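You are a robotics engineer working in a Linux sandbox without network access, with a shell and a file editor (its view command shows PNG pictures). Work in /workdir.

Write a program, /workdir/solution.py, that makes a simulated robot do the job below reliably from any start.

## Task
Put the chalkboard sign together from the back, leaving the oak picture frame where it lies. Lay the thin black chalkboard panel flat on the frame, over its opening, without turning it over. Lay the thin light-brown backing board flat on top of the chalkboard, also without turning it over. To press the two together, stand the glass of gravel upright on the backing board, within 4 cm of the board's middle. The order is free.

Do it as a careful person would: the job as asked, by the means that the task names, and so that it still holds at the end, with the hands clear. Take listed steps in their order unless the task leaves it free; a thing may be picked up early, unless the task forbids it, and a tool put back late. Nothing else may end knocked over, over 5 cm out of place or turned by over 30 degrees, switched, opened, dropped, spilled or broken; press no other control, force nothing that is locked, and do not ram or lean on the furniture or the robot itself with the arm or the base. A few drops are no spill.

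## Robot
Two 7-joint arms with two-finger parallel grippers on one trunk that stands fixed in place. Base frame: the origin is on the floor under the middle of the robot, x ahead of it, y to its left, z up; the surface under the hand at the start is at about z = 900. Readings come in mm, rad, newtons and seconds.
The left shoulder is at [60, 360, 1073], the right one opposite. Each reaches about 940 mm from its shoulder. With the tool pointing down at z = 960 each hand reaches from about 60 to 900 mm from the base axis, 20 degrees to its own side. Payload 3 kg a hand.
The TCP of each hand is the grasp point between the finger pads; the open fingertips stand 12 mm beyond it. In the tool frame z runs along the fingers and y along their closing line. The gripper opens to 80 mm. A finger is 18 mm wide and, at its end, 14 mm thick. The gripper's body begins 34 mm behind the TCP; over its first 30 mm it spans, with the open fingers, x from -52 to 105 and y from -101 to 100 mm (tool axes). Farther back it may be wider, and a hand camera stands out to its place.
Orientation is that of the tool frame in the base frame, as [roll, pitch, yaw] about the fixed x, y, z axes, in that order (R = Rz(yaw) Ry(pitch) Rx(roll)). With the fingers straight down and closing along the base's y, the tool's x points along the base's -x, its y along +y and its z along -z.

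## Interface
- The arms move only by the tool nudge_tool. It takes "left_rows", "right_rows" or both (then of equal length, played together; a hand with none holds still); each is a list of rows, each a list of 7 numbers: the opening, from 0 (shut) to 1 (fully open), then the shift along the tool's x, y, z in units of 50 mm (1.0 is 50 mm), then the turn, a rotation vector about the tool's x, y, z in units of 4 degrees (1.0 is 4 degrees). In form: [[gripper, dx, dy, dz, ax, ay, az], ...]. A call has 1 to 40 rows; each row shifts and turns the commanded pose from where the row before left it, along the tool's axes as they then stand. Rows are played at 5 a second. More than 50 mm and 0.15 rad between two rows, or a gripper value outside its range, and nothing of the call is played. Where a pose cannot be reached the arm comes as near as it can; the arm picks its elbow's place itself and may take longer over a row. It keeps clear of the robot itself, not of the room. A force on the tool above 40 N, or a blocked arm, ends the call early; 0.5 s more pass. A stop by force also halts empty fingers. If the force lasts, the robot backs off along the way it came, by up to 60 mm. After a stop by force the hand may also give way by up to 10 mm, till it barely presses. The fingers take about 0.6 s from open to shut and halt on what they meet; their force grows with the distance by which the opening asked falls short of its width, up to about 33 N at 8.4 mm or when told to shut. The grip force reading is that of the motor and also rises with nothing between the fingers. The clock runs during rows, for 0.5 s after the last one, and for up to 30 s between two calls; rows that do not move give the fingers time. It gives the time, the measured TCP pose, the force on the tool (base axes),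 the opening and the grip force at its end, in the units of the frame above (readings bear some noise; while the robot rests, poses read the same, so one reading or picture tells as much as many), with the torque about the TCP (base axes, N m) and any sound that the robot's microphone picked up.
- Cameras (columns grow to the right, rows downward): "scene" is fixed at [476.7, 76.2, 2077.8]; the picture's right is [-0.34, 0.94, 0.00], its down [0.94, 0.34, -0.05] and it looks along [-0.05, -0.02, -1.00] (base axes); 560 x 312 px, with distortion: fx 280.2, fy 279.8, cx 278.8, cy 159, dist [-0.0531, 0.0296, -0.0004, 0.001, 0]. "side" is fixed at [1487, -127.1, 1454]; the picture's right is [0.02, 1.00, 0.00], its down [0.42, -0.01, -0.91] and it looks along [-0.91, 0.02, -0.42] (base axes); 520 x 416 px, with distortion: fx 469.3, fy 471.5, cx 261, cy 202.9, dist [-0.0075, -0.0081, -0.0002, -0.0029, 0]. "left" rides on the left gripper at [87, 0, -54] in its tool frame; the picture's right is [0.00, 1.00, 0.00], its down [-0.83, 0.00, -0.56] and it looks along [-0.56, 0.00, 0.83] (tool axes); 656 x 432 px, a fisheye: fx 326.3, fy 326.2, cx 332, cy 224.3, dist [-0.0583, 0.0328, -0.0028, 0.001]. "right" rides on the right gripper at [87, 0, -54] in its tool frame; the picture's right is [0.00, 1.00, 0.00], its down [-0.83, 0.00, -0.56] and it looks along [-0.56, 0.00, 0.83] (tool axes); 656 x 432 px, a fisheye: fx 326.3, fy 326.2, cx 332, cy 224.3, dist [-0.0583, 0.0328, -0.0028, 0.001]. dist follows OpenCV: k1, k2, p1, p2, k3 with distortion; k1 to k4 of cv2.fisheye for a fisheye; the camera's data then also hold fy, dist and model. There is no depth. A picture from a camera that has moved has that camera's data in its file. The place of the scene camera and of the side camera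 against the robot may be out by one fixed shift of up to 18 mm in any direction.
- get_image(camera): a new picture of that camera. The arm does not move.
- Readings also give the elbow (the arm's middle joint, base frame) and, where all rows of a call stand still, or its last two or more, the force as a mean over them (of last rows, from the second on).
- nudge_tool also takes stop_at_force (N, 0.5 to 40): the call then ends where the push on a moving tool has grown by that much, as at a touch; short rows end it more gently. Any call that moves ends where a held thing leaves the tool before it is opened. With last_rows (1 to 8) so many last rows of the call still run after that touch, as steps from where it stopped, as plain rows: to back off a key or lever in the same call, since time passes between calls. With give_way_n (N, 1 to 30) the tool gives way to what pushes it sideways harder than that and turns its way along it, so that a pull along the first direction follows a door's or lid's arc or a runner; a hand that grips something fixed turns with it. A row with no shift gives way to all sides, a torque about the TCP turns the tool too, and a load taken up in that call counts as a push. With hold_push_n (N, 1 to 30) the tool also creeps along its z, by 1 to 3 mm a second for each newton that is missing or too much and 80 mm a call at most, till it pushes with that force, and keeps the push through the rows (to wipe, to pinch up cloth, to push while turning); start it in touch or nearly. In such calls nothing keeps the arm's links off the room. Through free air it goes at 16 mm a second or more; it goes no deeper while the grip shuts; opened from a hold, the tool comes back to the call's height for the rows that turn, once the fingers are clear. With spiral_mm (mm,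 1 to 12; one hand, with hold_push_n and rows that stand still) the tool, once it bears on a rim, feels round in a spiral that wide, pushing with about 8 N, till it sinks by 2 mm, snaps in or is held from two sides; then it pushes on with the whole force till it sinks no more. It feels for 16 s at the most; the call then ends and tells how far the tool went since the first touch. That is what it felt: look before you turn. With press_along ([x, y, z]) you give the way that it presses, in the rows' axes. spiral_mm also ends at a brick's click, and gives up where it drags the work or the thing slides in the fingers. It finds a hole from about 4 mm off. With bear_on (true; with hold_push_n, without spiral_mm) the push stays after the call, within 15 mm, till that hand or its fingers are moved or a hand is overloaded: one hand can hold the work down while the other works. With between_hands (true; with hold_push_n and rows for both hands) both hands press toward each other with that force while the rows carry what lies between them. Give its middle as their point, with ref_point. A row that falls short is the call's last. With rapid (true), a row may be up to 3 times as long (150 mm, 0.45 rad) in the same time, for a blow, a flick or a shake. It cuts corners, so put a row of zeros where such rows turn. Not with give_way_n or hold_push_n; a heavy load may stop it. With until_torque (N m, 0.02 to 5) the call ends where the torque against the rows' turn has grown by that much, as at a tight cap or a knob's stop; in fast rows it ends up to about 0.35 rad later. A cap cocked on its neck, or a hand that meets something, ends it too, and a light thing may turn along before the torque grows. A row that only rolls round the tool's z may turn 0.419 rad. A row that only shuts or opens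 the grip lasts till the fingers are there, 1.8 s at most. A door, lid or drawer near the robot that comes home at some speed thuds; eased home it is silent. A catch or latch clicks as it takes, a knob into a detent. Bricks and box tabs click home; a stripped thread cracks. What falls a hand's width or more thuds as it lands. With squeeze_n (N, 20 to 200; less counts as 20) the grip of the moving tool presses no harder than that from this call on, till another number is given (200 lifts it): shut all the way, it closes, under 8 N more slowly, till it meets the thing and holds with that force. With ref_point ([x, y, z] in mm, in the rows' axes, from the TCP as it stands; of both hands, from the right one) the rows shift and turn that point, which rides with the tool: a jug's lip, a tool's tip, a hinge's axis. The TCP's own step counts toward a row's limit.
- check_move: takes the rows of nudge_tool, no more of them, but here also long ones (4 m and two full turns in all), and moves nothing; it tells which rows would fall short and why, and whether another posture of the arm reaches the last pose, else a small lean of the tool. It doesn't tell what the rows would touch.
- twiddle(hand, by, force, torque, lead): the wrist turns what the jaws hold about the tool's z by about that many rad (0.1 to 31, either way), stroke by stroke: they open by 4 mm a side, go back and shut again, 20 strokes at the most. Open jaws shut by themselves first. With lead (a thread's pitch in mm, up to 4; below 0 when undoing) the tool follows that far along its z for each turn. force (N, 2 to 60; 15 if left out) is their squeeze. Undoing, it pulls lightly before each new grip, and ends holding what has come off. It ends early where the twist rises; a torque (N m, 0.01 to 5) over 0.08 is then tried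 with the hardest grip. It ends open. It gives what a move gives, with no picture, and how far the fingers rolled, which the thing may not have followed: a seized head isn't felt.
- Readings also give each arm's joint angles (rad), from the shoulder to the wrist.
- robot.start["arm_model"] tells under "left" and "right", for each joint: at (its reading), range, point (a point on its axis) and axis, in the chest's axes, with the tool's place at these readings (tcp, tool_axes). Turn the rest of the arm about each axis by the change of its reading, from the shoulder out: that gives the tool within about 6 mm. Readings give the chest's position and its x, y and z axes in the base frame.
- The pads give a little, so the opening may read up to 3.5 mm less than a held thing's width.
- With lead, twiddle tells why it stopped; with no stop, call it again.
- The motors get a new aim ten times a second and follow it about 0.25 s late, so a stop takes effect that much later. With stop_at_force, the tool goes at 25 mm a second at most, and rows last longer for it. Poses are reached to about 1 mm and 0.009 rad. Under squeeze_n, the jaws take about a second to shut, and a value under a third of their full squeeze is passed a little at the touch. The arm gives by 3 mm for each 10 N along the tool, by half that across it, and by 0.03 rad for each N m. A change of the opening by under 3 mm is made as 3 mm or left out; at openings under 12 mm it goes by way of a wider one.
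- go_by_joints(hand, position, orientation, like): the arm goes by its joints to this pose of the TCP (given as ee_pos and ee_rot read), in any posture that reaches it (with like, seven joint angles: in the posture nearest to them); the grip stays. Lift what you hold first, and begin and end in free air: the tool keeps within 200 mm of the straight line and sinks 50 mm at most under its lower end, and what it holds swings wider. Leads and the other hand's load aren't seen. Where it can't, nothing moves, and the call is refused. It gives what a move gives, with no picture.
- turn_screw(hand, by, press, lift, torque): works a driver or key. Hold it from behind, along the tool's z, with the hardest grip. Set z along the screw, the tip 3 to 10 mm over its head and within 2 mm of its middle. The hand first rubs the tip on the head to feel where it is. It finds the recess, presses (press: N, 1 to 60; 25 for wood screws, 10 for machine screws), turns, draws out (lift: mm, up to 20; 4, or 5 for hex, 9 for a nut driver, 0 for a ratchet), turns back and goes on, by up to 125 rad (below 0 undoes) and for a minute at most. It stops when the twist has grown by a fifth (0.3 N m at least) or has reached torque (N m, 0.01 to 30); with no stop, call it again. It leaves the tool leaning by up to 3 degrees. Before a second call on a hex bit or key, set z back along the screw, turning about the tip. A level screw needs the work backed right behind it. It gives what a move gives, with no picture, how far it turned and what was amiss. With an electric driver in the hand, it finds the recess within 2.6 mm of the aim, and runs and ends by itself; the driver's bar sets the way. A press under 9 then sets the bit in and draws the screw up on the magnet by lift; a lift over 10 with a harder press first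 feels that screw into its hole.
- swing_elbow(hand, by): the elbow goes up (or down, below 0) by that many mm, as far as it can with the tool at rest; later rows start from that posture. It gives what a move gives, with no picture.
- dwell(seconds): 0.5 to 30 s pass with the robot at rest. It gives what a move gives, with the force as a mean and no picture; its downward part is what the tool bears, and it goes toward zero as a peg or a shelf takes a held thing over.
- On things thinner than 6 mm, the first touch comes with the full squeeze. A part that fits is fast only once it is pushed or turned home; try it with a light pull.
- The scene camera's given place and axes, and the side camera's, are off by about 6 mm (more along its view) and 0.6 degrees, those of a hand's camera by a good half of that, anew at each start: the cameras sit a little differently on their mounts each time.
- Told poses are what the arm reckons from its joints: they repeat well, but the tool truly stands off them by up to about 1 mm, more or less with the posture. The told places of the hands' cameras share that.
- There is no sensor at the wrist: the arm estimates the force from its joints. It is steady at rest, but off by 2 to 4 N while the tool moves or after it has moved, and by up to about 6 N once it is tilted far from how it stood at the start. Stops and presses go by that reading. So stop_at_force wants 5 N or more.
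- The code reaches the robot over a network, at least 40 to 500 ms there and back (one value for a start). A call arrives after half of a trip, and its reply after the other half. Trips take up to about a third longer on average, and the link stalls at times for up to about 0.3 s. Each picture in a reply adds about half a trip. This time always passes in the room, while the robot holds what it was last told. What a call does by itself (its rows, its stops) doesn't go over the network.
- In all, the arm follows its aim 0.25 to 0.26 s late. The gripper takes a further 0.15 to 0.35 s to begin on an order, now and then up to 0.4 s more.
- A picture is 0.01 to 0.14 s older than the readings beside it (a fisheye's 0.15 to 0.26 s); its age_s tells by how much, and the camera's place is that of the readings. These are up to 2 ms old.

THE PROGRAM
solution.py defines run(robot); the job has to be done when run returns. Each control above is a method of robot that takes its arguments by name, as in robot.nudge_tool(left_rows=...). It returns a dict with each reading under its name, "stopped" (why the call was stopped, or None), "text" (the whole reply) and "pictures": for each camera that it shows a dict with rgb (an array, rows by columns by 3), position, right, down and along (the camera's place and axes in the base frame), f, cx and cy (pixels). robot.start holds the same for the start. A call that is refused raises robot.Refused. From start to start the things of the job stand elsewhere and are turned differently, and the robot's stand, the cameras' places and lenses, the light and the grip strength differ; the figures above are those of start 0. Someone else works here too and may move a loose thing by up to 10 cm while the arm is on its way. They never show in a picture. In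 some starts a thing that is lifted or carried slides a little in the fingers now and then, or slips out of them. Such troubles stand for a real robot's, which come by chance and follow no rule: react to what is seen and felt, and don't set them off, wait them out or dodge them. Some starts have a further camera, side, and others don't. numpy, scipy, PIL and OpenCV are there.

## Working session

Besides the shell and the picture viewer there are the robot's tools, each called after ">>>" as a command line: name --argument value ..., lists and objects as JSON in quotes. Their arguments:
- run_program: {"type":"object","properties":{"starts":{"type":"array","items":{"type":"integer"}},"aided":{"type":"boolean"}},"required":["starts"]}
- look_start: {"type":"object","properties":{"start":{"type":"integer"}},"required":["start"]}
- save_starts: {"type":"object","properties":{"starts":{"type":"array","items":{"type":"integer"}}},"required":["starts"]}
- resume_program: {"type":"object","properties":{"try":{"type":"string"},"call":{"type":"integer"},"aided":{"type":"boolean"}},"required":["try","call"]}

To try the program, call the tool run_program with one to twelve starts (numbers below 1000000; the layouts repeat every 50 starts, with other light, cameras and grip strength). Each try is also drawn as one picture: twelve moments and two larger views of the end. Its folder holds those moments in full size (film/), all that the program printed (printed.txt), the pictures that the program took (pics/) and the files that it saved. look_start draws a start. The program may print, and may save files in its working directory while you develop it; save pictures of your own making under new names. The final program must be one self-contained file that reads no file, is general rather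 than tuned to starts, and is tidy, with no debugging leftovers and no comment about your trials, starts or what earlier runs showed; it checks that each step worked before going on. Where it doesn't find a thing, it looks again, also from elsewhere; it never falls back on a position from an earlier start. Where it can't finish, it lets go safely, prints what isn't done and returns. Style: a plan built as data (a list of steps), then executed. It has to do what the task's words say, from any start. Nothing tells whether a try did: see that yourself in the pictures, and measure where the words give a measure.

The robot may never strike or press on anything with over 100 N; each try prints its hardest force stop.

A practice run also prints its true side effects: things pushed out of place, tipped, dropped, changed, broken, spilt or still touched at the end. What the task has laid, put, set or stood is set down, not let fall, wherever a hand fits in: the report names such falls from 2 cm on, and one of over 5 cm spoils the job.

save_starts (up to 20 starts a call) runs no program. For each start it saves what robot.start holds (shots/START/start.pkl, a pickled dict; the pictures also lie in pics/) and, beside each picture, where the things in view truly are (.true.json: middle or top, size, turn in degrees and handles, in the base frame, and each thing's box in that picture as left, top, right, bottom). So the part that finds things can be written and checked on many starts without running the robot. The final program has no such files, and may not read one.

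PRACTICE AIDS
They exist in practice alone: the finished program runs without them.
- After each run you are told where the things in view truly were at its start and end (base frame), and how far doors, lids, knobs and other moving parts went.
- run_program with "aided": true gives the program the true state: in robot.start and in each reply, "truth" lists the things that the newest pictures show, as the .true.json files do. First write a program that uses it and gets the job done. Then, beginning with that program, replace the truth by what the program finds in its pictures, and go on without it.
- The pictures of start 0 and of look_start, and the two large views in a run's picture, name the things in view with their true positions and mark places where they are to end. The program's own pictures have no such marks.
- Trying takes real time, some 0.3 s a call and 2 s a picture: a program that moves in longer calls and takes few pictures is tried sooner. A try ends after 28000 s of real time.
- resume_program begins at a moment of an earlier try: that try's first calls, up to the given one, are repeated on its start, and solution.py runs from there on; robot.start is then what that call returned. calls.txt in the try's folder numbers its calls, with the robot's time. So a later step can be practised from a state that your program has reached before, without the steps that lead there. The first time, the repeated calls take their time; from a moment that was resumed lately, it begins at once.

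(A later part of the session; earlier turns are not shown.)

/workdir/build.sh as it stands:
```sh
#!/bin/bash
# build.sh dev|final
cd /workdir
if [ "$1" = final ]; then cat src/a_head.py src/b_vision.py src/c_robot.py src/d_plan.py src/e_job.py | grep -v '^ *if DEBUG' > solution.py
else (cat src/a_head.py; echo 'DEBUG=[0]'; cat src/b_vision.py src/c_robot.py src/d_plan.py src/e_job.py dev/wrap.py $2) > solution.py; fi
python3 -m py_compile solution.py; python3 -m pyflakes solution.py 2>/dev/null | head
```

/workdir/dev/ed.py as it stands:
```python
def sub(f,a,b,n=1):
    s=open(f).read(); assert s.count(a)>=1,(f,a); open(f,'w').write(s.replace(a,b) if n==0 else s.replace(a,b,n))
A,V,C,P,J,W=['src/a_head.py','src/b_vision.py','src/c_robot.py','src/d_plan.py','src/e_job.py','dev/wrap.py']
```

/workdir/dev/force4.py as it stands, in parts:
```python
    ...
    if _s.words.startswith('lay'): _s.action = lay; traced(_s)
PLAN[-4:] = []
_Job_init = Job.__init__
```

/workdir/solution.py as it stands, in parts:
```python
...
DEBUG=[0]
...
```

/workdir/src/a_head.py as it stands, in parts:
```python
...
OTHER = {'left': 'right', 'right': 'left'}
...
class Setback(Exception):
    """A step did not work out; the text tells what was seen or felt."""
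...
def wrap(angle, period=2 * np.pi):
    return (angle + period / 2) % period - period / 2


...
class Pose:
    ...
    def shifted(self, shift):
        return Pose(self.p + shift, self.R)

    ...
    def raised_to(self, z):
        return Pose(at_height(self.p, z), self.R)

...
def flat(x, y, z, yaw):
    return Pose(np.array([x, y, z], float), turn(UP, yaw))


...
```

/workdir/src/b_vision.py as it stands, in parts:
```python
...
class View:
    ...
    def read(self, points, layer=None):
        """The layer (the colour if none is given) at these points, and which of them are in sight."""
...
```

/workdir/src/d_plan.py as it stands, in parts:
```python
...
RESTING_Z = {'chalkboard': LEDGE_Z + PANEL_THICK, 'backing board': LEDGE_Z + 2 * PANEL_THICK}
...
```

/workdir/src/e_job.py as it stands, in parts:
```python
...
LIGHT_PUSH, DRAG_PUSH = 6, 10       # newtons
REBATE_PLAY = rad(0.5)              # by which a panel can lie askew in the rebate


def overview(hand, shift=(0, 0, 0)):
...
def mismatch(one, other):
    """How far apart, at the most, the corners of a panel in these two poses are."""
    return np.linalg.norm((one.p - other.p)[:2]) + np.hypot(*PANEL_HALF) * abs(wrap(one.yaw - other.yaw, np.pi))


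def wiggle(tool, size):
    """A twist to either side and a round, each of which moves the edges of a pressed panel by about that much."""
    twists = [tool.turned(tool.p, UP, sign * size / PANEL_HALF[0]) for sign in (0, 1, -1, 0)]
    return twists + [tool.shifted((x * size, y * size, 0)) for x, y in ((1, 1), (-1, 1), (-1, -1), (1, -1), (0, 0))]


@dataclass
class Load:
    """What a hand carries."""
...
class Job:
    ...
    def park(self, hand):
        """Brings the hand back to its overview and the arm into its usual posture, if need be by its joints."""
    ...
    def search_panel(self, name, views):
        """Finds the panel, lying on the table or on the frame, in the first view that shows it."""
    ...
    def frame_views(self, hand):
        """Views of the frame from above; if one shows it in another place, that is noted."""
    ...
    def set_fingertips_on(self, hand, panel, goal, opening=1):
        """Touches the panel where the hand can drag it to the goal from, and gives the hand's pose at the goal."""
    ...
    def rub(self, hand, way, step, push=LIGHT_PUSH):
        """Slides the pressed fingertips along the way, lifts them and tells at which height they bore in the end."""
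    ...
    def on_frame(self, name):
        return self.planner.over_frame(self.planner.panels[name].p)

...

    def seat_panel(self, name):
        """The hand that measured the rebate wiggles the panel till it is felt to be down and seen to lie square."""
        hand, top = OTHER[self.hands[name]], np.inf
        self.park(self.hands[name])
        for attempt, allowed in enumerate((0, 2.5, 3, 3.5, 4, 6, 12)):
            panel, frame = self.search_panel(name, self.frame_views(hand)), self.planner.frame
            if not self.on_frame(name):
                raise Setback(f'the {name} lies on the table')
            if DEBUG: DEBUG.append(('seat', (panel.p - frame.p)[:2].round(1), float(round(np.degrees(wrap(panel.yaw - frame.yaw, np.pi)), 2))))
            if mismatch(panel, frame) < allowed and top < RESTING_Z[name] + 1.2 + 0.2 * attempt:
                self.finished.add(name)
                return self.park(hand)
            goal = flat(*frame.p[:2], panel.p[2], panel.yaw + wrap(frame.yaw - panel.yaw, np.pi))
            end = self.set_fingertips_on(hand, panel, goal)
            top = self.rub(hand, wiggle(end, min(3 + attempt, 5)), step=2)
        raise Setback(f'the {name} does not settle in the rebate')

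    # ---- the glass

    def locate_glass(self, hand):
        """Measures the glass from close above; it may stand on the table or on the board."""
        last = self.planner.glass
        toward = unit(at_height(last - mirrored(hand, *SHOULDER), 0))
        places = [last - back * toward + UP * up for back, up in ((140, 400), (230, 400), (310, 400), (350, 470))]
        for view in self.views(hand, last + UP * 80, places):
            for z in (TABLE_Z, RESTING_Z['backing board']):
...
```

```bash
cd /workdir; for f in runs/035*/log.txt; do echo $f; awk '/seat the/{p=1} p{print} /seated|SETBACK/{p=0}' $f | grep -v touch | cut -c1-120; done
```

```text
runs/035_start33/log.txt
 79  134 seat the chalkboard in the rebate
 83  140  panel [431.3  -0.7] 0.7 err [ 0.3 -0.7] -0.3 | z 941.0 tilt 1
 86  154  rubbed at 954.2 65 tips 939.5
 90  159  panel [430.5  -0.9] 0.8 err [ 0.5 -0.9] 0.8 | z 938.0 tilt 0
 91  162  seated ('seat', array([0.7, 0.1]), -0.01) err [-0.2 -1. ] 0.8 | z 938.0 tilt 0
153  275 seat the backing board in the rebate
157  281  panel [430.   -0.7] -0.9 err [-1.   1.3] 0.1 | z 943.0 tilt 0
160  294  rubbed at 956.2 65 tips 941.5
164  299  panel [429.4   1.8] 0.1 err [-1.6  0.8] 0.1 | z 940.0 tilt 0
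167  314  rubbed at 956.2 65 tips 941.5
171  319  panel [429.4   2.5] 0.1 err [-1.6  1.5] 0.1 | z 940.0 tilt 0
175  335  rubbed at 956.2 65 tips 941.5
179  340  panel [429.    2.3] 0.2 err [-1.   1.3] 0.2 | z 940.0 tilt 0
183  356  rubbed at 956.2 65 tips 941.5
187  360  panel [429.3   2.5] 0.2 err [-1.7  1.5] 0.2 | z 940.0 tilt 0
188  363  seated ('seat', array([-0.5,  1.7]), 0.56) err [-1.2 -0.2] -0.4 | z 940.0 tilt 0
runs/035_start80/log.txt
 83  192 seat the chalkboard in the rebate
 87  199  panel [598.2 -46. ] -0.5 err [ 1.2 -0. ] -0.5 | z 941.0 tilt 1
 90  214  rubbed at 954.3 65 tips 939.6
 94  220  panel [596.8 -45. ] -0.5 err [0.8 1. ] 0.5 | z 938.0 tilt 0
 95  224  seated ('seat', array([0.6, 0.4]), -0.24) err [0.2 0.5] 0.7 | z 938.0 tilt 0
147  340 seat the backing board in the rebate
151  348  panel [598.1 -49.5] -2.2 err [ 1.1 -1.5] -0.2 | z 943.0 tilt 0
154  364  rubbed at 956.5 65 tips 941.8
158  370  panel [596.3 -46.7] -1.2 err [ 0.3 -0.7] -0.2 | z 940.0 tilt 0
159  374  seated ('seat', array([-0.2,  1.1]), 0.36) err [ 0.5 -1.8] -0.5 | z 940.0 tilt 0
runs/035_start85/log.txt
 87  177 seat the chalkboard in the rebate
 91  184  panel [479.7 -98.7] 0.8 err [-1.3  0.3] -0.2 | z 943.0 tilt 0
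 94  198  rubbed at 959.3 65 tips 944.6
 98  204  panel [480.  -98.6] 0.8 err [-1.   0.4] -0.2 | z 943.0 tilt 0
101  219  rubbed at 959.5 65 tips 944.8
105  224  panel [479.8 -98.3] 0.8 err [-1.2 -0.3] -0.2 | z 943.0 tilt 0
109  242  rubbed at 959.2 65 tips 944.5
113  247  panel [479.4 -98.2] 0.7 err [-0.6 -0.2] -0.3 | z 943.0 tilt 0
117  265  rubbed at 959.3 65 tips 944.6
121  270  panel [478.6 -98.2] 0.8 err [-0.4 -0.2] -0.2 | z 943.0 tilt 0
125  288  rubbed at 954.1 65 tips 939.4
129  293  panel [479.2 -98.7] 0.4 err [-0.8  0.3] 0.4 | z 938.0 tilt 0
130  296  seated ('seat', array([0.4, 1. ]), -0.32) err [-1.1 -0.7] 0.7 | z 938.0 tilt 0
182  406 seat the backing board in the rebate
186  412  panel [ 480.8 -101.8] -1.0 err [-0.2 -0.8] 0.0 | z 943.0 tilt 0
189  426  rubbed at 956.1 65 tips 941.4
193  432  panel [479.3 -99.9] -0.0 err [ 0.3 -0.9] -0.0 | z 940.0 tilt 0
196  448  rubbed at 955.9 65 tips 941.2
200  453  panel [480.2 -99.3] -0.0 err [ 0.2 -1.3] -0.0 | z 940.0 tilt 0
201  458  seated ('seat', array([ 0.3, -0.1]), 0.62) err [-0.1 -1.2] -0.6 | z 940.0 tilt 0
runs/035_start86/log.txt
 90  154 seat the chalkboard in the rebate
 94  161  panel [480.9 -50. ] 0.6 err [0.9 0. ] -0.4 | z 941.0 tilt 1
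 97  174  rubbed at 954.4 65 tips 939.7
101  179  panel [480.2 -50.3] 0.7 err [ 0.2 -0.3] 0.7 | z 938.0 tilt 0
102  181  seated ('seat', array([ 1. , -0.3]), -0.16) err [-0.8 -0. ] 0.8 | z 938.0 tilt 0
154  277 seat the backing board in the rebate
158  283  panel [480.  -52.8] -1.2 err [-1.  -0.8] -0.2 | z 943.0 tilt 0
161  296  rubbed at 956.1 65 tips 941.4
165  301  panel [479.4 -50.4] -0.1 err [-1.6 -0.4] -0.1 | z 940.0 tilt 0
168  315  rubbed at 956.1 65 tips 941.4
172  320  panel [478.8 -49.3] -0.1 err [-1.2 -0.3] -0.1 | z 940.0 tilt 0
176  336  rubbed at 956.0 65 tips 941.3
180  341  panel [479.1 -49.4] -0.1 err [-0.9 -0.4] -0.1 | z 940.0 tilt 0
184  357  rubbed at 956.0 65 tips 941.3
188  362  panel [479.  -49.8] -0.2 err [-1.  -0.8] -0.2 | z 940.0 tilt 0
189  366  seated ('seat', array([-0.1,  1.1]), 0.52) err [-0.9 -1.9] -0.7 | z 940.0 tilt 0
runs/035_start87/log.txt
 94  194 seat the chalkboard in the rebate
 98  200  panel [477.1 -26.5] 87.2 err [ 1.1 -0.5] -0.8 | z 938.0 tilt 0
101  213  rubbed at 954.5 65 tips 939.8
105  218  panel [475.7 -25.8] 87.3 err [-0.3 -0.8] -0.7 | z 938.0 tilt 0
106  222  seated ('seat', array([-0.7,  0.3]), -0.02) err [ 0.5 -1.2] -0.7 | z 938.0 tilt 0
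160  326 seat the backing board in the rebate
164  332  panel [473.7 -27.7] -90.8 err [-1.3  0.3] 0.2 | z 943.0 tilt 1
167  345  rubbed at 956.4 65 tips 941.7
171  350  panel [474.4 -25.1] -92.2 err [-0.6  0.9] -0.2 | z 940.0 tilt 0
174  364  rubbed at 956.3 65 tips 941.6
178  369  panel [475.6 -23.6] -92.0 err [-0.4  0.4] -0.0 | z 940.0 tilt 0
182  386  rubbed at 956.6 65 tips 941.9
186  391  panel [475.6 -23.7] 87.9 err [-0.4  0.3] -0.1 | z 940.0 tilt 0
190  408  rubbed at 956.5 65 tips 941.8
194  412  panel [475.7 -23.3] -92.1 err [-0.3  0.7] -0.1 | z 940.0 tilt 0
195  415  seated ('seat', array([0.7, 1.7]), -0.57) err [-1. -1.] 0.5 | z 940.0 tilt 0
runs/035_start88/log.txt
 78  153 seat the chalkboard in the rebate
 82  160  panel [438.   -4.1] 4.6 err [-1.  -1.1] -0.4 | z 941.0 tilt 1
 85  174  rubbed at 953.8 65 tips 939.1
 89  180  panel [437.1  -4.3] 4.8 err [-0.9 -1.3] -0.2 | z 938.0 tilt 0
 90  183  seated ('seat', array([ 0.9, -0.1]), -0.09) err [-1.8 -1.2] -0.1 | z 938.0 tilt 0
145  298 seat the backing board in the rebate
149  305  panel [439.6  -4.6] 2.6 err [0.6 0.4] -0.4 | z 943.0 tilt 0
152  320  rubbed at 956.2 65 tips 941.5
156  325  panel [439.   -1.2] 4.2 err [-0.   0.8] 0.2 | z 940.0 tilt 0
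159  341  rubbed at 956.2 65 tips 941.5
163  347  panel [438.4  -0.9] 4.1 err [0.4 1.1] 0.1 | z 940.0 tilt 0
167  365  rubbed at 956.0 65 tips 941.3
171  370  panel [439.1  -1.1] 4.1 err [0.1 0.9] 0.1 | z 940.0 tilt 0
172  374  seated ('seat', array([0. , 1.3]), 0.47) err [ 0.  -0.5] -0.3 | z 940.0 tilt 0
```

```bash
cd /workdir; python3 - <<'E'
exec(open('dev/ed.py').read())
s=open(J).read()
a=s.index('def wiggle(tool'); b=s.index('@dataclass\nclass Load')
s=s[:a]+s[b:]
a=s.index('    def seat_panel'); b=s.index('    # ---- the glass')
s=s[:a]+'''    def wiggle(self, hand, panel, size, aside=0):
        """Nudges the panel over the rebate and round about there, and tells at which height the fingertips end."""
        frame = self.planner.frame
        goal = flat(*frame.p[:2], panel.p[2], panel.yaw + wrap(frame.yaw - panel.yaw, np.pi))
        end = self.set_fingertips_on(hand, panel.shifted((aside, 0, 0)), goal.shifted((aside, 0, 0)))
        return self.rub(hand, [end.shifted(size * shift) for shift in WIGGLE], step=2)

    def seat_panel(self, name):
        """The hand that measured the rebate wiggles the panel till it is felt to be down and seen to lie square.

        A panel that stays up on the rim is pressed off its middle: one side tips in and the wall squares it.
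        """
        hand, top = OTHER[self.hands[name]], np.inf
        self.park(self.hands[name])
        for attempt, allowed in enumerate((0, 2.5, 3, 3.5, 4, 6, 12)):
            panel, frame = self.search_panel(name, self.frame_views(hand)), self.planner.frame
            if not self.on_frame(name):
                raise Setback(f'the {name} lies on the table')
            if DEBUG: DEBUG.append(('seat', (panel.p - frame.p)[:2].round(1), float(round(np.degrees(wrap(panel.yaw - frame.yaw, np.pi)), 2))))
            down = top < RESTING_Z[name] + 1.2 + 0.2 * attempt
            if down and mismatch(panel, frame) < allowed:
                self.finished.add(name)
                return self.park(hand)
            if attempt and not down:
                self.wiggle(hand, panel, 5, aside=70 * (-1) ** attempt)
                panel = frame.raised_to(panel.p[2])
            top = self.wiggle(hand, panel, 3)
        raise Setback(f'the {name} does not settle in the rebate')

'''+s[b:]
s=s.replace('''askew in the rebate
''','''askew in the rebate
WIGGLE = np.array([(0, 0, 0), (1, 1, 0), (-1, 1, 0), (-1, -1, 0), (1, -1, 0), (0, 0, 0)])
''',1)
open(J,'w').write(s)
E
sed -e 's/1\.1/1.4/g' -e 's/PLAN\[-4:\] = \[\]/PLAN[-8:] = []/' -e 's/0\.4))/0.25))/' dev/force4.py > dev/force5.py; cat dev/force5.py
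./build.sh dev dev/force5.py; awk 'length>120 && !/if DEBUG/' src/*.py
```

```text
# lay the panels turned, so that they perch
_sr = Job.search_rebate
_lay = Job.lay_panel
def lay(self, name):
    off = rad(1.4 if name == 'chalkboard' else -1.4) * (1 if int(self.rig.robot.start['left_ee_pos'][0]) % 2 else -1)
    Job.search_rebate = lambda s, h: _sr(s, h) @ flat(0, 0, 0, off)
    try: _lay(self, name)
    finally: Job.search_rebate = _sr
    self.planner.note_frame(self.planner.frame @ flat(0, 0, 0, -off * 0.25))
for _s in PLAN:
    if _s.words.startswith('lay'): _s.action = lay; traced(_s)
PLAN[-8:] = []
_Job_init = Job.__init__
```

>>> run_program --starts '[85,80,33,89,87]' --aided true

```text
start 85: the program ran to its end; ended at 301 s after 132 calls; force stops 0; side effects: none; picture: runs/036_start85/film.png
truly, at the start (base frame, mm): chalkboard panel middle [428.0, 301.0, 901.0], turned -172.0 degrees; oak picture frame middle [480.0, -100.0, 921.0], turned 0.0 degrees; backing board middle [420.0, -500.0, 901.0], turned -180.0 degrees; glass of gravel middle [895.0, -40.0, 950.0], turned -156.0 degrees; glue gun switch middle [704.0, 229.0, 1088.0], slid to 11.0 (shut 0.0, open 11.0); cordless glue gun middle [743.0, 193.0, 1025.0], turned -14.0 degrees; glue gun trigger middle [721.0, 198.0, 1038.0], slid to -0.0 (shut 0.0, open 14.0); cotton rag middle [617.0, -572.0, 907.0], its own corners [[573.0, -485.0, 907.0], [582.0, -688.0, 909.0], [694.0, -660.0, 901.0], [643.0, -458.0, 901.0]], 44% lying open; battery pack middle [696.0, 204.0, 923.0], turned -14.0 degrees; lettering sheet middle [805.0, -562.0, 900.0], its own corners [[669.0, -449.0, 900.0], [662.0, -665.0, 900.0], [941.0, -674.0, 900.0], [948.0, -459.0, 900.0]], 100%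 lying open
truly, at the end (base frame, mm): chalkboard panel middle [480.0, -100.0, 938.0], turned -180.0 degrees; oak picture frame middle [480.0, -100.0, 921.0], turned 0.0 degrees; backing board middle [420.0, -500.0, 901.0], turned -180.0 degrees; glass of gravel middle [895.0, -40.0, 950.0], turned -156.0 degrees; glue gun switch middle [704.0, 229.0, 1088.0], slid to 11.0 (shut 0.0, open 11.0); cordless glue gun middle [743.0, 193.0, 1025.0], turned -14.0 degrees; glue gun trigger middle [721.0, 198.0, 1038.0], slid to -0.0 (shut 0.0, open 14.0)
truly, parts that move: glue gun switch slides from 0 (shut) to 11 (open) mm: 11 at the start, 11 to 11 on the way, 11 at the end; glue gun trigger slides from 0 (shut) to 14 (open) mm: -0 at the start, -0 to -0 on the way, -0 at the end
The sign is put together and the glass stands on it.

start 80: the program ran to its end; ended at 358 s after 140 calls; force stops 0; side effects: none; picture: runs/036_start80/film.png
truly, at the start (base frame, mm): chalkboard panel middle [437.0, 329.0, 901.0], turned -93.0 degrees; oak picture frame middle [596.0, -46.0, 921.0], turned 179.0 degrees; backing board middle [420.0, -450.0, 901.0], turned -180.0 degrees; glass of gravel middle [945.0, -146.0, 950.0], turned 3.0 degrees; cordless glue gun middle [743.0, 243.0, 1025.0], turned -14.0 degrees; glue gun trigger middle [721.0, 248.0, 1038.0], slid to -0.0 (shut 0.0, open 14.0); cotton rag middle [617.0, -522.0, 907.0], its own corners [[573.0, -435.0, 907.0], [582.0, -638.0, 909.0], [694.0, -610.0, 901.0], [643.0, -408.0, 901.0]], 44% lying open; battery pack middle [696.0, 254.0, 923.0], turned -14.0 degrees; lettering sheet middle [805.0, -512.0, 900.0], its own corners [[669.0, -399.0, 900.0], [662.0, -615.0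, 900.0], [941.0, -624.0, 900.0], [948.0, -409.0, 900.0]], 100% lying open
truly, at the end (base frame, mm): chalkboard panel middle [597.0, -47.0, 938.0], turned 179.0 degrees; oak picture frame middle [596.0, -46.0, 921.0], turned 179.0 degrees; backing board middle [420.0, -450.0, 901.0], turned -180.0 degrees; glass of gravel middle [945.0, -146.0, 950.0], turned 3.0 degrees; cordless glue gun middle [743.0, 243.0, 1025.0], turned -14.0 degrees; glue gun trigger middle [721.0, 248.0, 1038.0], slid to -0.0 (shut 0.0, open 14.0); battery pack middle [696.0, 254.0, 923.0], turned -14.0 degrees
truly, parts that move: glue gun trigger slides from 0 (shut) to 14 (open) mm: -0 at the start, -0 to -0 on the way, -0 at the end; glue gun switch slides from 0 (shut) to 11 (open) mm: 11 at the start, 11 to 11 on the way, 11 at the end; staple gun lever turns from 0 (shut) to 25 (open) degrees: -0 at the start, -0 to -0 on the way, -0 at the end
Could not slide the chalkboard to the table's edge: the chalkboard is not seen where it was
The sign is put together and the glass stands on it.

start 33: the program ran to its end; ended at 259 s after 136 calls; force stops 0; side effects: none; picture: runs/036_start33/film.png
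truly, at the start (base frame, mm): chalkboard panel middle [370.0, 410.0, 901.0], turned 0.0 degrees; oak picture frame middle [430.0, 0.0, 921.0], turned 0.0 degrees; backing board middle [370.0, -400.0, 901.0], turned 180.0 degrees; glass of gravel middle [671.0, -150.0, 950.0], turned 57.0 degrees; cotton rag middle [567.0, -472.0, 907.0], its own corners [[523.0, -385.0, 907.0], [532.0, -588.0, 909.0], [644.0, -560.0, 901.0], [593.0, -358.0, 901.0]], 44% lying open; cordless glue gun middle [693.0, 292.0, 1025.0], turned -14.0 degrees; glue gun trigger middle [671.0, 298.0, 1038.0], slid to -0.0 (shut 0.0, open 14.0); battery pack middle [646.0, 304.0, 923.0], turned -14.0 degrees; lettering sheet middle [755.0, -462.0, 900.0], its own corners [[619.0, -350.0, 900.0], [612.0, -565.0, 900.0], [891.0, -575.0, 900.0], [898.0, -359.0, 900.0]], 100% lying open; chalk marker middle [589.0, -670.0, 908.0], turned 2.0 degrees; masking tape middle [500.0, -695.0, 912.0], turned -70.0 degrees
truly, at the end (base frame, mm): chalkboard panel middle [430.0, 1.0, 938.0], turned 0.0 degrees; oak picture frame middle [430.0, 0.0, 921.0], turned 0.0 degrees; backing board middle [370.0, -400.0, 901.0], turned 180.0 degrees; glass of gravel middle [671.0, -150.0, 950.0], turned 57.0 degrees; cordless glue gun middle [693.0, 292.0, 1025.0], turned -14.0 degrees; glue gun trigger middle [671.0, 298.0, 1038.0], slid to -0.0 (shut 0.0, open 14.0); battery pack middle [646.0, 304.0, 923.0], turned -14.0 degrees
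truly, parts that move: glue gun trigger slides from 0 (shut) to 14 (open) mm: -0 at the start, -0 to -0 on the way, -0 at the end; glue gun switch slides from 0 (shut) to 11 (open) mm: 11 at the start, 11 to 11 on the way, 11 at the end
The sign is put together and the glass stands on it.

start 89: the program ran to its end; ended at 193 s after 105 calls; force stops 0; side effects: none; picture: runs/036_start89/film.png
truly, at the start (base frame, mm): chalkboard panel middle [370.0, 460.0, 901.0], turned 0.0 degrees; oak picture frame middle [430.0, 50.0, 921.0], turned 0.0 degrees; backing board middle [370.0, -350.0, 901.0], turned 180.0 degrees; glass of gravel middle [836.0, -125.0, 950.0], turned -3.0 degrees; cordless glue gun middle [693.0, 342.0, 1025.0], turned -14.0 degrees; glue gun trigger middle [671.0, 348.0, 1038.0], slid to -0.0 (shut 0.0, open 14.0); cotton rag middle [567.0, -422.0, 907.0], its own corners [[523.0, -335.0, 907.0], [532.0, -538.0, 909.0], [644.0, -510.0, 901.0], [593.0, -308.0, 901.0]], 44% lying open; battery pack middle [646.0, 354.0, 923.0], turned -14.0 degrees; lettering sheet middle [755.0, -412.0, 900.0], its own corners [[619.0, -300.0, 900.0], [612.0, -515.0, 900.0], [891.0, -525.0, 900.0], [898.0, -309.0, 900.0]], 100% lying open; staple gun lever middle [882.0, -296.0, 911.0], turned to -0.0 degrees (shut 0.0, open 25.0); chalk marker middle [589.0, -620.0, 908.0], turned 2.0 degrees
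truly, at the end (base frame, mm): chalkboard panel middle [430.0, 50.0, 938.0], turned 0.0 degrees; oak picture frame middle [430.0, 50.0, 921.0], turned 0.0 degrees; backing board middle [370.0, -350.0, 901.0], turned 180.0 degrees; glass of gravel middle [836.0, -125.0, 950.0], turned -3.0 degrees; cordless glue gun middle [693.0, 342.0, 1025.0], turned -14.0 degrees; glue gun trigger middle [671.0, 348.0, 1038.0], slid to -0.0 (shut 0.0, open 14.0); battery pack middle [646.0, 354.0, 923.0], turned -14.0 degrees; cotton rag middle [567.0, -422.0, 907.0], its own corners [[523.0, -335.0, 907.0], [532.0, -538.0, 909.0], [644.0, -510.0, 901.0], [593.0, -308.0, 901.0]], 44% lying open
truly, parts that move: glue gun trigger slides from 0 (shut) to 14 (open) mm: -0 at the start, -0 to -0 on the way, -0 at the end; staple gun lever turns from 0 (shut) to 25 (open) degrees: -0 at the start, -0 to -0 on the way, -0 at the end; glue gun switch slides from 0 (shut) to 11 (open) mm: 11 at the start, 11 to 11 on the way, 11 at the end
The sign is put together and the glass stands on it.

start 87: the program ran to its end; ended at 199 s after 101 calls; force stops 0; side effects: none; picture: runs/036_start87/film.png
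truly, at the start (base frame, mm): chalkboard panel middle [375.0, 460.0, 901.0], turned -177.0 degrees; oak picture frame middle [476.0, -25.0, 921.0], turned -92.0 degrees; backing board middle [370.0, -400.0, 901.0], turned -180.0 degrees; glass of gravel middle [635.0, -264.0, 950.0], turned 11.0 degrees; cotton rag middle [567.0, -472.0, 907.0], its own corners [[523.0, -385.0, 907.0], [532.0, -588.0, 909.0], [644.0, -560.0, 901.0], [593.0, -358.0, 901.0]], 44% lying open; cordless glue gun middle [693.0, 293.0, 1025.0], turned -14.0 degrees; glue gun trigger middle [671.0, 298.0, 1038.0], slid to -0.0 (shut 0.0, open 14.0); lettering sheet middle [755.0, -462.0, 900.0], its own corners [[619.0, -349.0, 900.0], [612.0, -565.0, 900.0], [891.0, -574.0, 900.0], [898.0, -359.0, 900.0]], 100% lying open; glue gun switch middle [654.0, 329.0, 1088.0], slid to 11.0 (shut 0.0, open 11.0); chalk marker middle [589.0, -670.0, 908.0], turned 2.0 degrees; battery pack middle [646.0, 304.0, 923.0], turned -14.0 degrees; masking tape middle [500.0, -695.0, 912.0], turned -70.0 degrees; pencil middle [615.0, -685.0, 904.0], turned 86.0 degrees; silk dahlia middle [694.0, -690.0, 921.0], turned -70.0 degrees; staple gun lever middle [882.0, -346.0, 911.0], turned to -0.0 degrees (shut 0.0, open 25.0); marker cap middle [593.0, -723.0, 909.0], turned 2.0 degrees
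truly, at the end (base frame, mm): chalkboard panel middle [476.0, -25.0, 938.0], turned 88.0 degrees; oak picture frame middle [476.0, -25.0, 921.0], turned -92.0 degrees; backing board middle [370.0, -400.0, 901.0], turned -180.0 degrees; glass of gravel middle [635.0, -264.0, 950.0], turned 11.0 degrees; glue gun switch middle [654.0, 329.0, 1088.0], slid to 11.0 (shut 0.0, open 11.0); cordless glue gun middle [693.0, 293.0, 1025.0], turned -14.0 degrees; glue gun trigger middle [671.0, 298.0, 1038.0], slid to -0.0 (shut 0.0, open 14.0); battery pack middle [646.0, 304.0, 923.0], turned -14.0 degrees
truly, parts that move: glue gun trigger slides from 0 (shut) to 14 (open) mm: -0 at the start, -0 to -0 on the way, -0 at the end; glue gun switch slides from 0 (shut) to 11 (open) mm: 11 at the start, 11 to 11 on the way, 11 at the end; staple gun lever turns from 0 (shut) to 25 (open) degrees: -0 at the start, -0 to -0 on the way, -0 at the end
The sign is put together and the glass stands on it.
```

```bash
cd /workdir; for f in runs/036*/log.txt; do echo $f; awk '/seat the/{p=1} p{print} /seated|SETBACK/{p=0}' $f | grep -v touch | cut -c1-120; done
```

```text
runs/036_start33/log.txt
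 91  150 seat the chalkboard in the rebate
 92  153  BY JOINTS left [ 1.   0.8 -1.9  1.   0.8  2.6 -0.5]
 96  160  panel [430.3   0.4] 0.9 err [ 0.3 -0.6] -0.1 | z 943.0 tilt 0
 99  171  rubbed at 959.4 65 tips 944.7
103  176  panel [430.2   0.4] 0.8 err [ 0.2 -0.6] -0.2 | z 943.0 tilt 0
106  190  rubbed at 954.1 65 tips 939.4
110  201  rubbed at 954.4 65 tips 939.7
114  205  panel [430.9  -0.1] 0.3 err [ 0.9 -0.1] 0.3 | z 938.0 tilt 0
117  217  rubbed at 954.1 65 tips 939.4
121  222  panel [431.1   0.5] 0.3 err [ 0.1 -0.5] 0.3 | z 938.0 tilt 0
124  234  rubbed at 954.1 65 tips 939.4
128  239  panel [431.1  -0. ] 0.3 err [ 0.1 -0. ] 0.3 | z 938.0 tilt 0
131  251  rubbed at 954.1 65 tips 939.4
135  256  panel [430.9   0.1] 0.3 err [ 0.9 -0.9] 0.3 | z 938.0 tilt 0
136  259  seated ('seat', array([1.5, 0.7]), -0.86) err [-0.7 -1.6] 1.1 | z 938.0 tilt 0
runs/036_start80/log.txt
 92  224 seat the chalkboard in the rebate
 96  231  panel [597.1 -44.2] 0.2 err [0.1 0.8] -0.8 | z 943.0 tilt 0
 99  244  rubbed at 959.3 65 tips 944.6
103  250  panel [597.6 -43.9] 0.1 err [0.6 0.1] 0.1 | z 943.0 tilt 0
106  265  rubbed at 955.4 65 tips 940.7
110  277  rubbed at 956.8 65 tips 942.1
114  283  panel [600.9 -45.7] -0.5 err [0.9 1.3] -0.5 | z 941.0 tilt 1
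117  298  rubbed at 954.3 65 tips 939.6
121  310  rubbed at 954.4 65 tips 939.7
125  316  panel [597.4 -44.8] -0.8 err [0.4 1.2] 0.2 | z 938.0 tilt 0
128  329  rubbed at 954.3 65 tips 939.6
132  334  panel [597.5 -44.9] -0.8 err [0.5 2.1] 0.2 | z 938.0 tilt 0
135  348  rubbed at 954.4 65 tips 939.7
139  354  panel [597.2 -45.1] -0.8 err [0.2 1.9] 0.2 | z 938.0 tilt 0
140  358  seated ('seat', array([0.9, 0.2]), -0.94) err [-0.7  1.7] 1.1 | z 938.0 tilt 0
runs/036_start85/log.txt
 87  176 seat the chalkboard in the rebate
 91  183  panel [479.3 -98.3] 0.9 err [-0.7 -0.3] -0.1 | z 943.0 tilt 0
 94  196  rubbed at 959.6 65 tips 944.9
 98  201  panel [479.3 -98.4] 0.8 err [-0.7 -0.4] -0.2 | z 943.0 tilt 0
101  216  rubbed at 959.1 65 tips 944.4
105  228  rubbed at 959.1 65 tips 944.4
109  234  panel [478.7 -97.7] 1.0 err [-0.3  0.3] -1.0 | z 943.0 tilt 0
112  248  rubbed at 959.3 65 tips 944.6
116  260  rubbed at 959.3 65 tips 944.6
120  266  panel [479.  -98.3] 1.0 err [ 0.  -0.3] 0.0 | z 943.0 tilt 0
123  280  rubbed at 954.0 65 tips 939.3
127  292  rubbed at 954.4 65 tips 939.7
131  297  panel [ 479.2 -100.1] 0.4 err [-0.8 -0.1] 0.4 | z 938.0 tilt 0
132  301  seated ('seat', array([-0.1, -0.4]), -0.66) err [-0.7  0.3] 1.1 | z 938.0 tilt 0
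runs/036_start87/log.txt
 82  157 seat the chalkboard in the rebate
 86  163  panel [474.3 -25.1] 87.6 err [-0.7 -0.1] -0.4 | z 941.0 tilt 1
 89  175  rubbed at 954.4 65 tips 939.7
 93  180  panel [476.7 -25.3] 87.4 err [ 0.7 -0.3] -0.6 | z 938.0 tilt 0
 96  191  rubbed at 954.6 65 tips 939.9
100  196  panel [476.2 -26.2] 87.2 err [ 0.2 -1.2] -0.8 | z 938.0 tilt 0
101  199  seated ('seat', array([-0.6,  0.3]), 0.32) err [ 0.8 -1.5] -1.1 | z 938.0 tilt 0
runs/036_start89/log.txt
 82  138 seat the chalkboard in the rebate
 86  145  panel [428.3  49.6] -0.6 err [-0.7 -0.4] 0.4 | z 941.0 tilt 1
 89  156  rubbed at 956.7 65 tips 942.0
 93  161  panel [428.6  49.3] -0.5 err [-0.4 -0.7] -0.5 | z 941.0 tilt 1
 96  174  rubbed at 954.4 65 tips 939.7
100  186  rubbed at 954.4 65 tips 939.7
104  190  panel [429.2  50. ] -0.4 err [-0.8 -0. ] -0.4 | z 938.0 tilt 0
105  193  seated ('seat', array([-0. ,  0.2]), 0.67) err [-0.8 -0.2] -1.1 | z 938.0 tilt 0
```

```bash
cd /workdir; python3 - <<'E'
exec(open('dev/ed.py').read())
sub(J,"def wiggle(self, hand, panel, size, aside=0):","def wiggle(self, hand, panel, size=3, aside=0, push=LIGHT_PUSH):")
sub(J,"for shift in WIGGLE], step=2)","for shift in WIGGLE], 2, push)")
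sub(J,"self.wiggle(hand, panel, 5, aside=70 * (-1) ** attempt)","self.wiggle(hand, panel, size=5, aside=70 * (-1) ** attempt, push=DRAG_PUSH)")
sub(J,"top = self.wiggle(hand, panel, 3)","top = self.wiggle(hand, panel)")
E
./build.sh dev dev/force5.py; awk 'length>120 && !/if DEBUG/' src/*.py
```

```text
(no output)
```

>>> run_program --starts '[85,80,135,130]' --aided true

```text
start 85: the program ran to its end; ended at 276 s after 124 calls; force stops 0; side effects: none; picture: runs/037_start85/film.png
truly, at the start (base frame, mm): chalkboard panel middle [428.0, 301.0, 901.0], turned -172.0 degrees; oak picture frame middle [480.0, -100.0, 921.0], turned 0.0 degrees; backing board middle [420.0, -500.0, 901.0], turned -180.0 degrees; glass of gravel middle [895.0, -40.0, 950.0], turned -156.0 degrees; glue gun switch middle [704.0, 229.0, 1088.0], slid to 11.0 (shut 0.0, open 11.0); cordless glue gun middle [743.0, 193.0, 1025.0], turned -14.0 degrees; glue gun trigger middle [721.0, 198.0, 1038.0], slid to -0.0 (shut 0.0, open 14.0); cotton rag middle [617.0, -572.0, 907.0], its own corners [[573.0, -485.0, 907.0], [582.0, -688.0, 909.0], [694.0, -660.0, 901.0], [643.0, -458.0, 901.0]], 44% lying open; battery pack middle [696.0, 204.0, 923.0], turned -14.0 degrees; lettering sheet middle [805.0, -562.0, 900.0], its own corners [[669.0, -449.0, 900.0], [662.0, -665.0, 900.0], [941.0, -674.0, 900.0], [948.0, -459.0, 900.0]], 100% lying open
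truly, at the end (base frame, mm): chalkboard panel middle [480.0, -100.0, 938.0], turned -180.0 degrees; oak picture frame middle [480.0, -100.0, 921.0], turned 0.0 degrees; backing board middle [420.0, -500.0, 901.0], turned -180.0 degrees; glass of gravel middle [895.0, -40.0, 950.0], turned -156.0 degrees; glue gun switch middle [704.0, 229.0, 1088.0], slid to 11.0 (shut 0.0, open 11.0); cordless glue gun middle [743.0, 193.0, 1025.0], turned -14.0 degrees; glue gun trigger middle [721.0, 198.0, 1038.0], slid to -0.0 (shut 0.0, open 14.0)
truly, parts that move: glue gun switch slides from 0 (shut) to 11 (open) mm: 11 at the start, 11 to 11 on the way, 11 at the end; glue gun trigger slides from 0 (shut) to 14 (open) mm: -0 at the start, -0 to -0 on the way, -0 at the end
The sign is put together and the glass stands on it.

start 80: the program ran to its end; ended at 307 s after 121 calls; force stops 0; side effects: none; picture: runs/037_start80/film.png
truly, at the start (base frame, mm): chalkboard panel middle [437.0, 329.0, 901.0], turned -93.0 degrees; oak picture frame middle [596.0, -46.0, 921.0], turned 179.0 degrees; backing board middle [420.0, -450.0, 901.0], turned -180.0 degrees; glass of gravel middle [945.0, -146.0, 950.0], turned 3.0 degrees; cordless glue gun middle [743.0, 243.0, 1025.0], turned -14.0 degrees; glue gun trigger middle [721.0, 248.0, 1038.0], slid to -0.0 (shut 0.0, open 14.0); cotton rag middle [617.0, -522.0, 907.0], its own corners [[573.0, -435.0, 907.0], [582.0, -638.0, 909.0], [694.0, -610.0, 901.0], [643.0, -408.0, 901.0]], 44% lying open; battery pack middle [696.0, 254.0, 923.0], turned -14.0 degrees; lettering sheet middle [805.0, -512.0, 900.0], its own corners [[669.0, -399.0, 900.0], [662.0, -615.0, 900.0], [941.0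, -624.0, 900.0], [948.0, -409.0, 900.0]], 100% lying open
truly, at the end (base frame, mm): chalkboard panel middle [597.0, -47.0, 938.0], turned 179.0 degrees; oak picture frame middle [596.0, -46.0, 921.0], turned 179.0 degrees; backing board middle [420.0, -450.0, 901.0], turned -180.0 degrees; glass of gravel middle [945.0, -146.0, 950.0], turned 3.0 degrees; cordless glue gun middle [743.0, 243.0, 1025.0], turned -14.0 degrees; glue gun trigger middle [721.0, 248.0, 1038.0], slid to -0.0 (shut 0.0, open 14.0); battery pack middle [696.0, 254.0, 923.0], turned -14.0 degrees
truly, parts that move: glue gun trigger slides from 0 (shut) to 14 (open) mm: -0 at the start, -0 to -0 on the way, -0 at the end; glue gun switch slides from 0 (shut) to 11 (open) mm: 11 at the start, 11 to 11 on the way, 11 at the end; staple gun lever turns from 0 (shut) to 25 (open) degrees: -0 at the start, -0 to -0 on the way, -0 at the end
The sign is put together and the glass stands on it.

start 135: the program ran to its end; ended at 192 s after 101 calls; force stops 0; side effects: none; picture: runs/037_start135/film.png
truly, at the start (base frame, mm): chalkboard panel middle [428.0, 301.0, 901.0], turned -172.0 degrees; oak picture frame middle [480.0, -100.0, 921.0], turned 0.0 degrees; backing board middle [420.0, -500.0, 901.0], turned 180.0 degrees; glass of gravel middle [895.0, -40.0, 950.0], turned -156.0 degrees; cotton rag middle [617.0, -572.0, 907.0], its own corners [[573.0, -485.0, 907.0], [582.0, -688.0, 909.0], [694.0, -660.0, 901.0], [643.0, -458.0, 901.0]], 44% lying open; cordless glue gun middle [743.0, 192.0, 1025.0], turned -14.0 degrees; glue gun trigger middle [721.0, 198.0, 1038.0], slid to -0.0 (shut 0.0, open 14.0)
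truly, at the end (base frame, mm): chalkboard panel middle [480.0, -100.0, 938.0], turned -180.0 degrees; oak picture frame middle [480.0, -101.0, 921.0], turned 0.0 degrees; backing board middle [420.0, -500.0, 901.0], turned 180.0 degrees; glass of gravel middle [895.0, -40.0, 950.0], turned -156.0 degrees; cordless glue gun middle [743.0, 192.0, 1025.0], turned -14.0 degrees; glue gun trigger middle [721.0, 198.0, 1038.0], slid to -0.0 (shut 0.0, open 14.0)
truly, parts that move: glue gun trigger slides from 0 (shut) to 14 (open) mm: -0 at the start, -0 to -0 on the way, -0 at the end; glue gun switch slides from 0 (shut) to 11 (open) mm: 11 at the start, 11 to 11 on the way, 11 at the end
Could not slide the chalkboard to the table's edge: the left hand fell short of its aim
The sign is put together and the glass stands on it.

start 130: the program ran to its end; ended at 283 s after 132 calls; force stops 0; side effects: none; picture: runs/037_start130/film.png
truly, at the start (base frame, mm): chalkboard panel middle [437.0, 329.0, 901.0], turned -93.0 degrees; oak picture frame middle [596.0, -46.0, 921.0], turned 179.0 degrees; backing board middle [420.0, -450.0, 901.0], turned -180.0 degrees; glass of gravel middle [945.0, -146.0, 950.0], turned 3.0 degrees; cordless glue gun middle [743.0, 243.0, 1025.0], turned -14.0 degrees; glue gun trigger middle [721.0, 248.0, 1038.0], slid to -0.0 (shut 0.0, open 14.0); battery pack middle [696.0, 254.0, 923.0], turned -14.0 degrees; cotton rag middle [617.0, -522.0, 907.0], its own corners [[573.0, -435.0, 907.0], [582.0, -638.0, 909.0], [694.0, -610.0, 901.0], [643.0, -408.0, 901.0]], 44% lying open; small foam pumpkin middle [780.0, 472.0, 921.0], turned -90.0 degrees
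truly, at the end (base frame, mm): chalkboard panel middle [596.0, -47.0, 938.0], turned 179.0 degrees; oak picture frame middle [596.0, -46.0, 921.0], turned 179.0 degrees; backing board middle [420.0, -450.0, 901.0], turned -180.0 degrees; glass of gravel middle [945.0, -146.0, 950.0], turned 3.0 degrees; cordless glue gun middle [743.0, 243.0, 1025.0], turned -14.0 degrees; glue gun trigger middle [721.0, 248.0, 1038.0], slid to -0.0 (shut 0.0, open 14.0); battery pack middle [696.0, 254.0, 923.0], turned -14.0 degrees
truly, parts that move: glue gun trigger slides from 0 (shut) to 14 (open) mm: -0 at the start, -0 to -0 on the way, -0 at the end; glue gun switch slides from 0 (shut) to 11 (open) mm: 11 at the start, 11 to 11 on the way, 11 at the end; staple gun lever turns from 0 (shut) to 25 (open) degrees: -0 at the start, -0 to -0 on the way, -0 at the end
Could not slide the chalkboard to the table's edge: the chalkboard is not seen where it was
The sign is put together and the glass stands on it.
```

```bash
cd /workdir; for f in runs/037*/log.txt; do echo $f; awk '/seat the/{p=1} p{print} /seated|SETBACK/{p=0}' $f | grep -v touch | cut -c1-120; done; grep -B6 "BY JOINTS" runs/036_start33/log.txt
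```

```text
runs/037_start130/log.txt
 92  192 seat the chalkboard in the rebate
 96  198  panel [593.1 -43.6] -1.3 err [-1.9  1.4] -0.3 | z 941.0 tilt 1
 99  210  rubbed at 954.5 65 tips 939.8
103  215  panel [596.  -44.3] -1.2 err [-0.   1.7] -0.2 | z 938.0 tilt 0
106  226  rubbed at 954.5 65 tips 939.8
110  231  panel [596.5 -45. ] -1.3 err [-0.5  2. ] -0.3 | z 938.0 tilt 0
113  243  rubbed at 954.4 65 tips 939.7
117  247  panel [596.6 -44.6] -1.3 err [-0.4  1.4] -0.3 | z 938.0 tilt 0
120  259  rubbed at 954.5 65 tips 939.8
124  264  panel [597.  -46.7] -1.2 err [-0.   0.3] -0.2 | z 938.0 tilt 0
127  276  rubbed at 954.4 65 tips 939.7
131  280  panel [596.3 -46.6] -1.2 err [0.3 0.4] -0.2 | z 938.0 tilt 0
132  283  seated ('seat', array([ 1. , -1.3]), 0.76) err [-0.8  1.7] -1.0 | z 938.0 tilt 0
runs/037_start135/log.txt
 89  166 seat the chalkboard in the rebate
 93  173  panel [ 480.4 -100.7] 0.5 err [-0.6  0.3] -0.5 | z 941.0 tilt 1
 96  184  rubbed at 954.5 65 tips 939.8
100  189  panel [ 479.3 -100.2] 0.6 err [-0.7 -0.2] 0.6 | z 938.0 tilt 0
101  192  seated ('seat', array([-0.4,  0.2]), -0.5) err [-0.3 -0.4] 1.1 | z 938.0 tilt 0
runs/037_start80/log.txt
 80  192 seat the chalkboard in the rebate
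 84  200  panel [597.  -44.9] -0.2 err [-0.   0.1] -0.2 | z 943.0 tilt 0
 87  213  rubbed at 959.2 65 tips 944.5
 91  218  panel [597.4 -44.5] -0.1 err [0.4 0.5] -0.1 | z 943.0 tilt 0
 94  233  rubbed at 955.7 65 tips 941.0
 98  245  rubbed at 956.9 65 tips 942.2
102  251  panel [598.7 -45.7] -0.6 err [1.7 1.3] 0.4 | z 941.0 tilt 1
105  266  rubbed at 954.0 66 tips 939.4
109  278  rubbed at 954.3 65 tips 939.6
113  284  panel [597.4 -45.3] -0.6 err [1.4 1.7] 0.4 | z 938.0 tilt 0
116  297  rubbed at 954.6 65 tips 939.9
120  303  panel [597.1 -45.2] -0.6 err [0.1 1.8] 0.4 | z 938.0 tilt 0
121  306  seated ('seat', array([0.9, 0.3]), -0.79) err [-0.9  1.5] 1.1 | z 938.0 tilt 0
runs/037_start85/log.txt
 87  179 seat the chalkboard in the rebate
 91  186  panel [479.8 -98.1] 0.7 err [-1.2 -0.1] -0.3 | z 943.0 tilt 0
 94  199  rubbed at 959.1 65 tips 944.4
 98  204  panel [479.8 -98.4] 0.8 err [-1.2  0.6] -0.2 | z 943.0 tilt 0
101  219  rubbed at 954.1 65 tips 939.4
105  231  rubbed at 954.2 65 tips 939.5
109  236  panel [ 480.4 -100. ] 0.5 err [-0.6  0. ] 0.5 | z 938.0 tilt 0
112  249  rubbed at 954.2 65 tips 939.5
116  255  panel [ 480.1 -100.7] 0.6 err [0.1 0.3] 0.6 | z 938.0 tilt 0
119  267  rubbed at 954.2 65 tips 939.5
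123  273  panel [ 479.6 -100.2] 0.7 err [-0.4 -0.2] 0.7 | z 938.0 tilt 0
124  276  seated ('seat', array([ 0.6, -0.6]), -0.5) err [-1.   0.4] 1.2 | z 938.0 tilt 0
 68  112 lay the chalkboard on the frame
 71  115  frame right [429.3  -0.6] 1.5 9759 err [-0.7 -0.6] 1.5 | z 921.0 tilt 0
 78  125  hold (np.float64(7.7), (0, 116), 'err [-0.9 -0.9] 0.2 | z 1002.0 tilt 15') || expected err [-5.6 -0.4] -0.6 |
 81  127  hold (np.float64(0.3), (0, 113), 'err [-0.4 -0.1] -0.3 | z 1002.0 tilt 15') || expected err [-0.6 -0.2] -0.3 |
 86  139  touch 19.3 w 0.0 None
 91  150 seat the chalkboard in the rebate
 92  153  BY JOINTS left [ 1.   0.8 -1.9  1.   0.8  2.6 -0.5]
```

```bash
cd /workdir; sed -n 1,40p runs/037_start135/log.txt | cut -c1-200; sed -n 20,62p runs/037_start135/calls.txt | cut -c1-200
```

```text
  0    0 find the two panels
 11   14  mount left [ 3.4  3.4 -2.2] [ 0.2 -0.6  0. ]
 17   24  mount right [-0.5  0.2  5.3] [ 0.2 -0.  -0.5]
 17   24 find the other things on the table
 26   35  frame right [ 479.3 -100.4] 0.1 8757 err [-0.7 -0.4] 0.1 | z 921.0 tilt 0
 26   35  edge 290.0 glass [895.5 -41.  900. ] err [ 0.5 -1. ] -24.0 | z 950.0 tilt 0 frame err [-0.7 -0.4] 0.1 | z 921.0 tilt 0
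 26   35 slide the chalkboard to the table's edge
 29   38  panel [429.1 302. ] 7.7 err [1.1 1. ] -0.3 | z 901.0 tilt 0
 30   40  drag to [340. 368.] 7.7
 32   48  touch 15.4 w 80.1 
 34   50  confirm 3.1 6389 err [1.1 1. ] -0.3 | z 901.0 tilt 0
 35   54  rubbed at 917.2 65 tips 902.5
 39   59  panel [342.6 366. ] 7.5 err [-0.4  1. ] -0.5 | z 901.0 tilt 0
 39   59  turn to [328. 368.] 31.5 by 109.5 0
 42   69  confirm 2.9 9169 err [-0.4  1. ] -0.5 | z 901.0 tilt 0
 45   76  pinched 109.5 0 12.0 2.3 31.5
 48   82  turn to [340. 368.] 37.5 by 35 -15
 49   87 SETBACK the left hand fell short of its aim {'glue': 181, 'reach': 76, 'table': 15, 'clutter': 1, 'load': 17}
 53   96  BY JOINTS left [ 0.8  1.1 -2.3  1.   1.2  2.8 -0.7]
 54  100 slide the chalkboard to the table's edge
 57  102  panel [328.4 367.2] 31.4 err [0.4 1.2] -0.6 | z 901.0 tilt 0
 58  106 pick up the chalkboard
 61  115  confirm 2.9 9299 err [0.4 1.2] -0.6 | z 901.0 tilt 0
 64  122  pinched 0 0 20 2.3 31.9
 69  129  hold (np.float64(3.1), (0, 78), 'err [-0.7 -1.5] 0.2 | z 1060.0 tilt 0') || expected err [0.  1.4] 0.2 | z 
 70  131 lay the chalkboard on the frame
 73  133  frame right [ 479.7 -100.4] 1.4 8758 err [-0.3 -0.4] 1.4 | z 921.0 tilt 0
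 79  144  hold (np.float64(2.0), (0, 113), 'err [-0.8  0.4] 0.4 | z 1004.0 tilt 15') || expected err [0.4 1.4] 0.3 | z 
 84  156  touch 19.3 w 0.0 None
 89  166 seat the chalkboard in the rebate
 93  173  panel [ 480.4 -100.7] 0.5 err [-0.6  0.3] -0.5 | z 941.0 tilt 1
 95  179  touch 18.1 w 80.1 ('seat', array([ 0.7, -0.2]), -0.61)
 96  184  rubbed at 954.5 65 tips 939.8
100  189  panel [ 479.3 -100.2] 0.6 err [-0.7 -0.2] 0.6 | z 938.0 tilt 0
101  192  seated ('seat', array([-0.4,  0.2]), -0.5) err [-0.3 -0.4] 1.1 | z 938.0 tilt 0
101  192 cpu 21
20 28.9 s get_image
21 30.0 s dwell
22 30.1 s get_image
23 32.4 s nudge_tool
24 33.8 s nudge_tool
25 34.8 s dwell
26 34.9 s get_image
27 36.5 s nudge_tool
28 37.6 s dwell
29 37.7 s get_image
30 39.9 s nudge_tool
31 44.9 s nudge_tool
32 48.5 s nudge_tool
33 49.5 s dwell
34 49.6 s get_image
35 53.7 s nudge_tool
36 55.1 s nudge_tool
37 57.6 s nudge_tool
38 58.7 s dwell
39 58.8 s get_image
40 68.0 s nudge_tool
41 69.0 s dwell
42 69.1 s get_image
43 72.0 s nudge_tool
44 73.8 s nudge_tool
45 75.8 s dwell
46 78.6 s nudge_tool
47 80.6 s nudge_tool
48 82.0 s nudge_tool
49 86.8 s nudge_tool
50 88.4 s nudge_tool
51 89.8 s nudge_tool
52 92.0 s nudge_tool
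53 96.2 s nudge_tool
54 100.0 s go_by_joints
55 101.2 s nudge_tool
56 102.3 s dwell
57 102.3 s get_image
58 105.5 s nudge_tool
59 114.3 s nudge_tool
60 115.4 s dwell
61 115.5 s get_image
62 118.4 s nudge_tool
```

```bash
cd /workdir; ./build.sh dev
```

```text
(no output)
```

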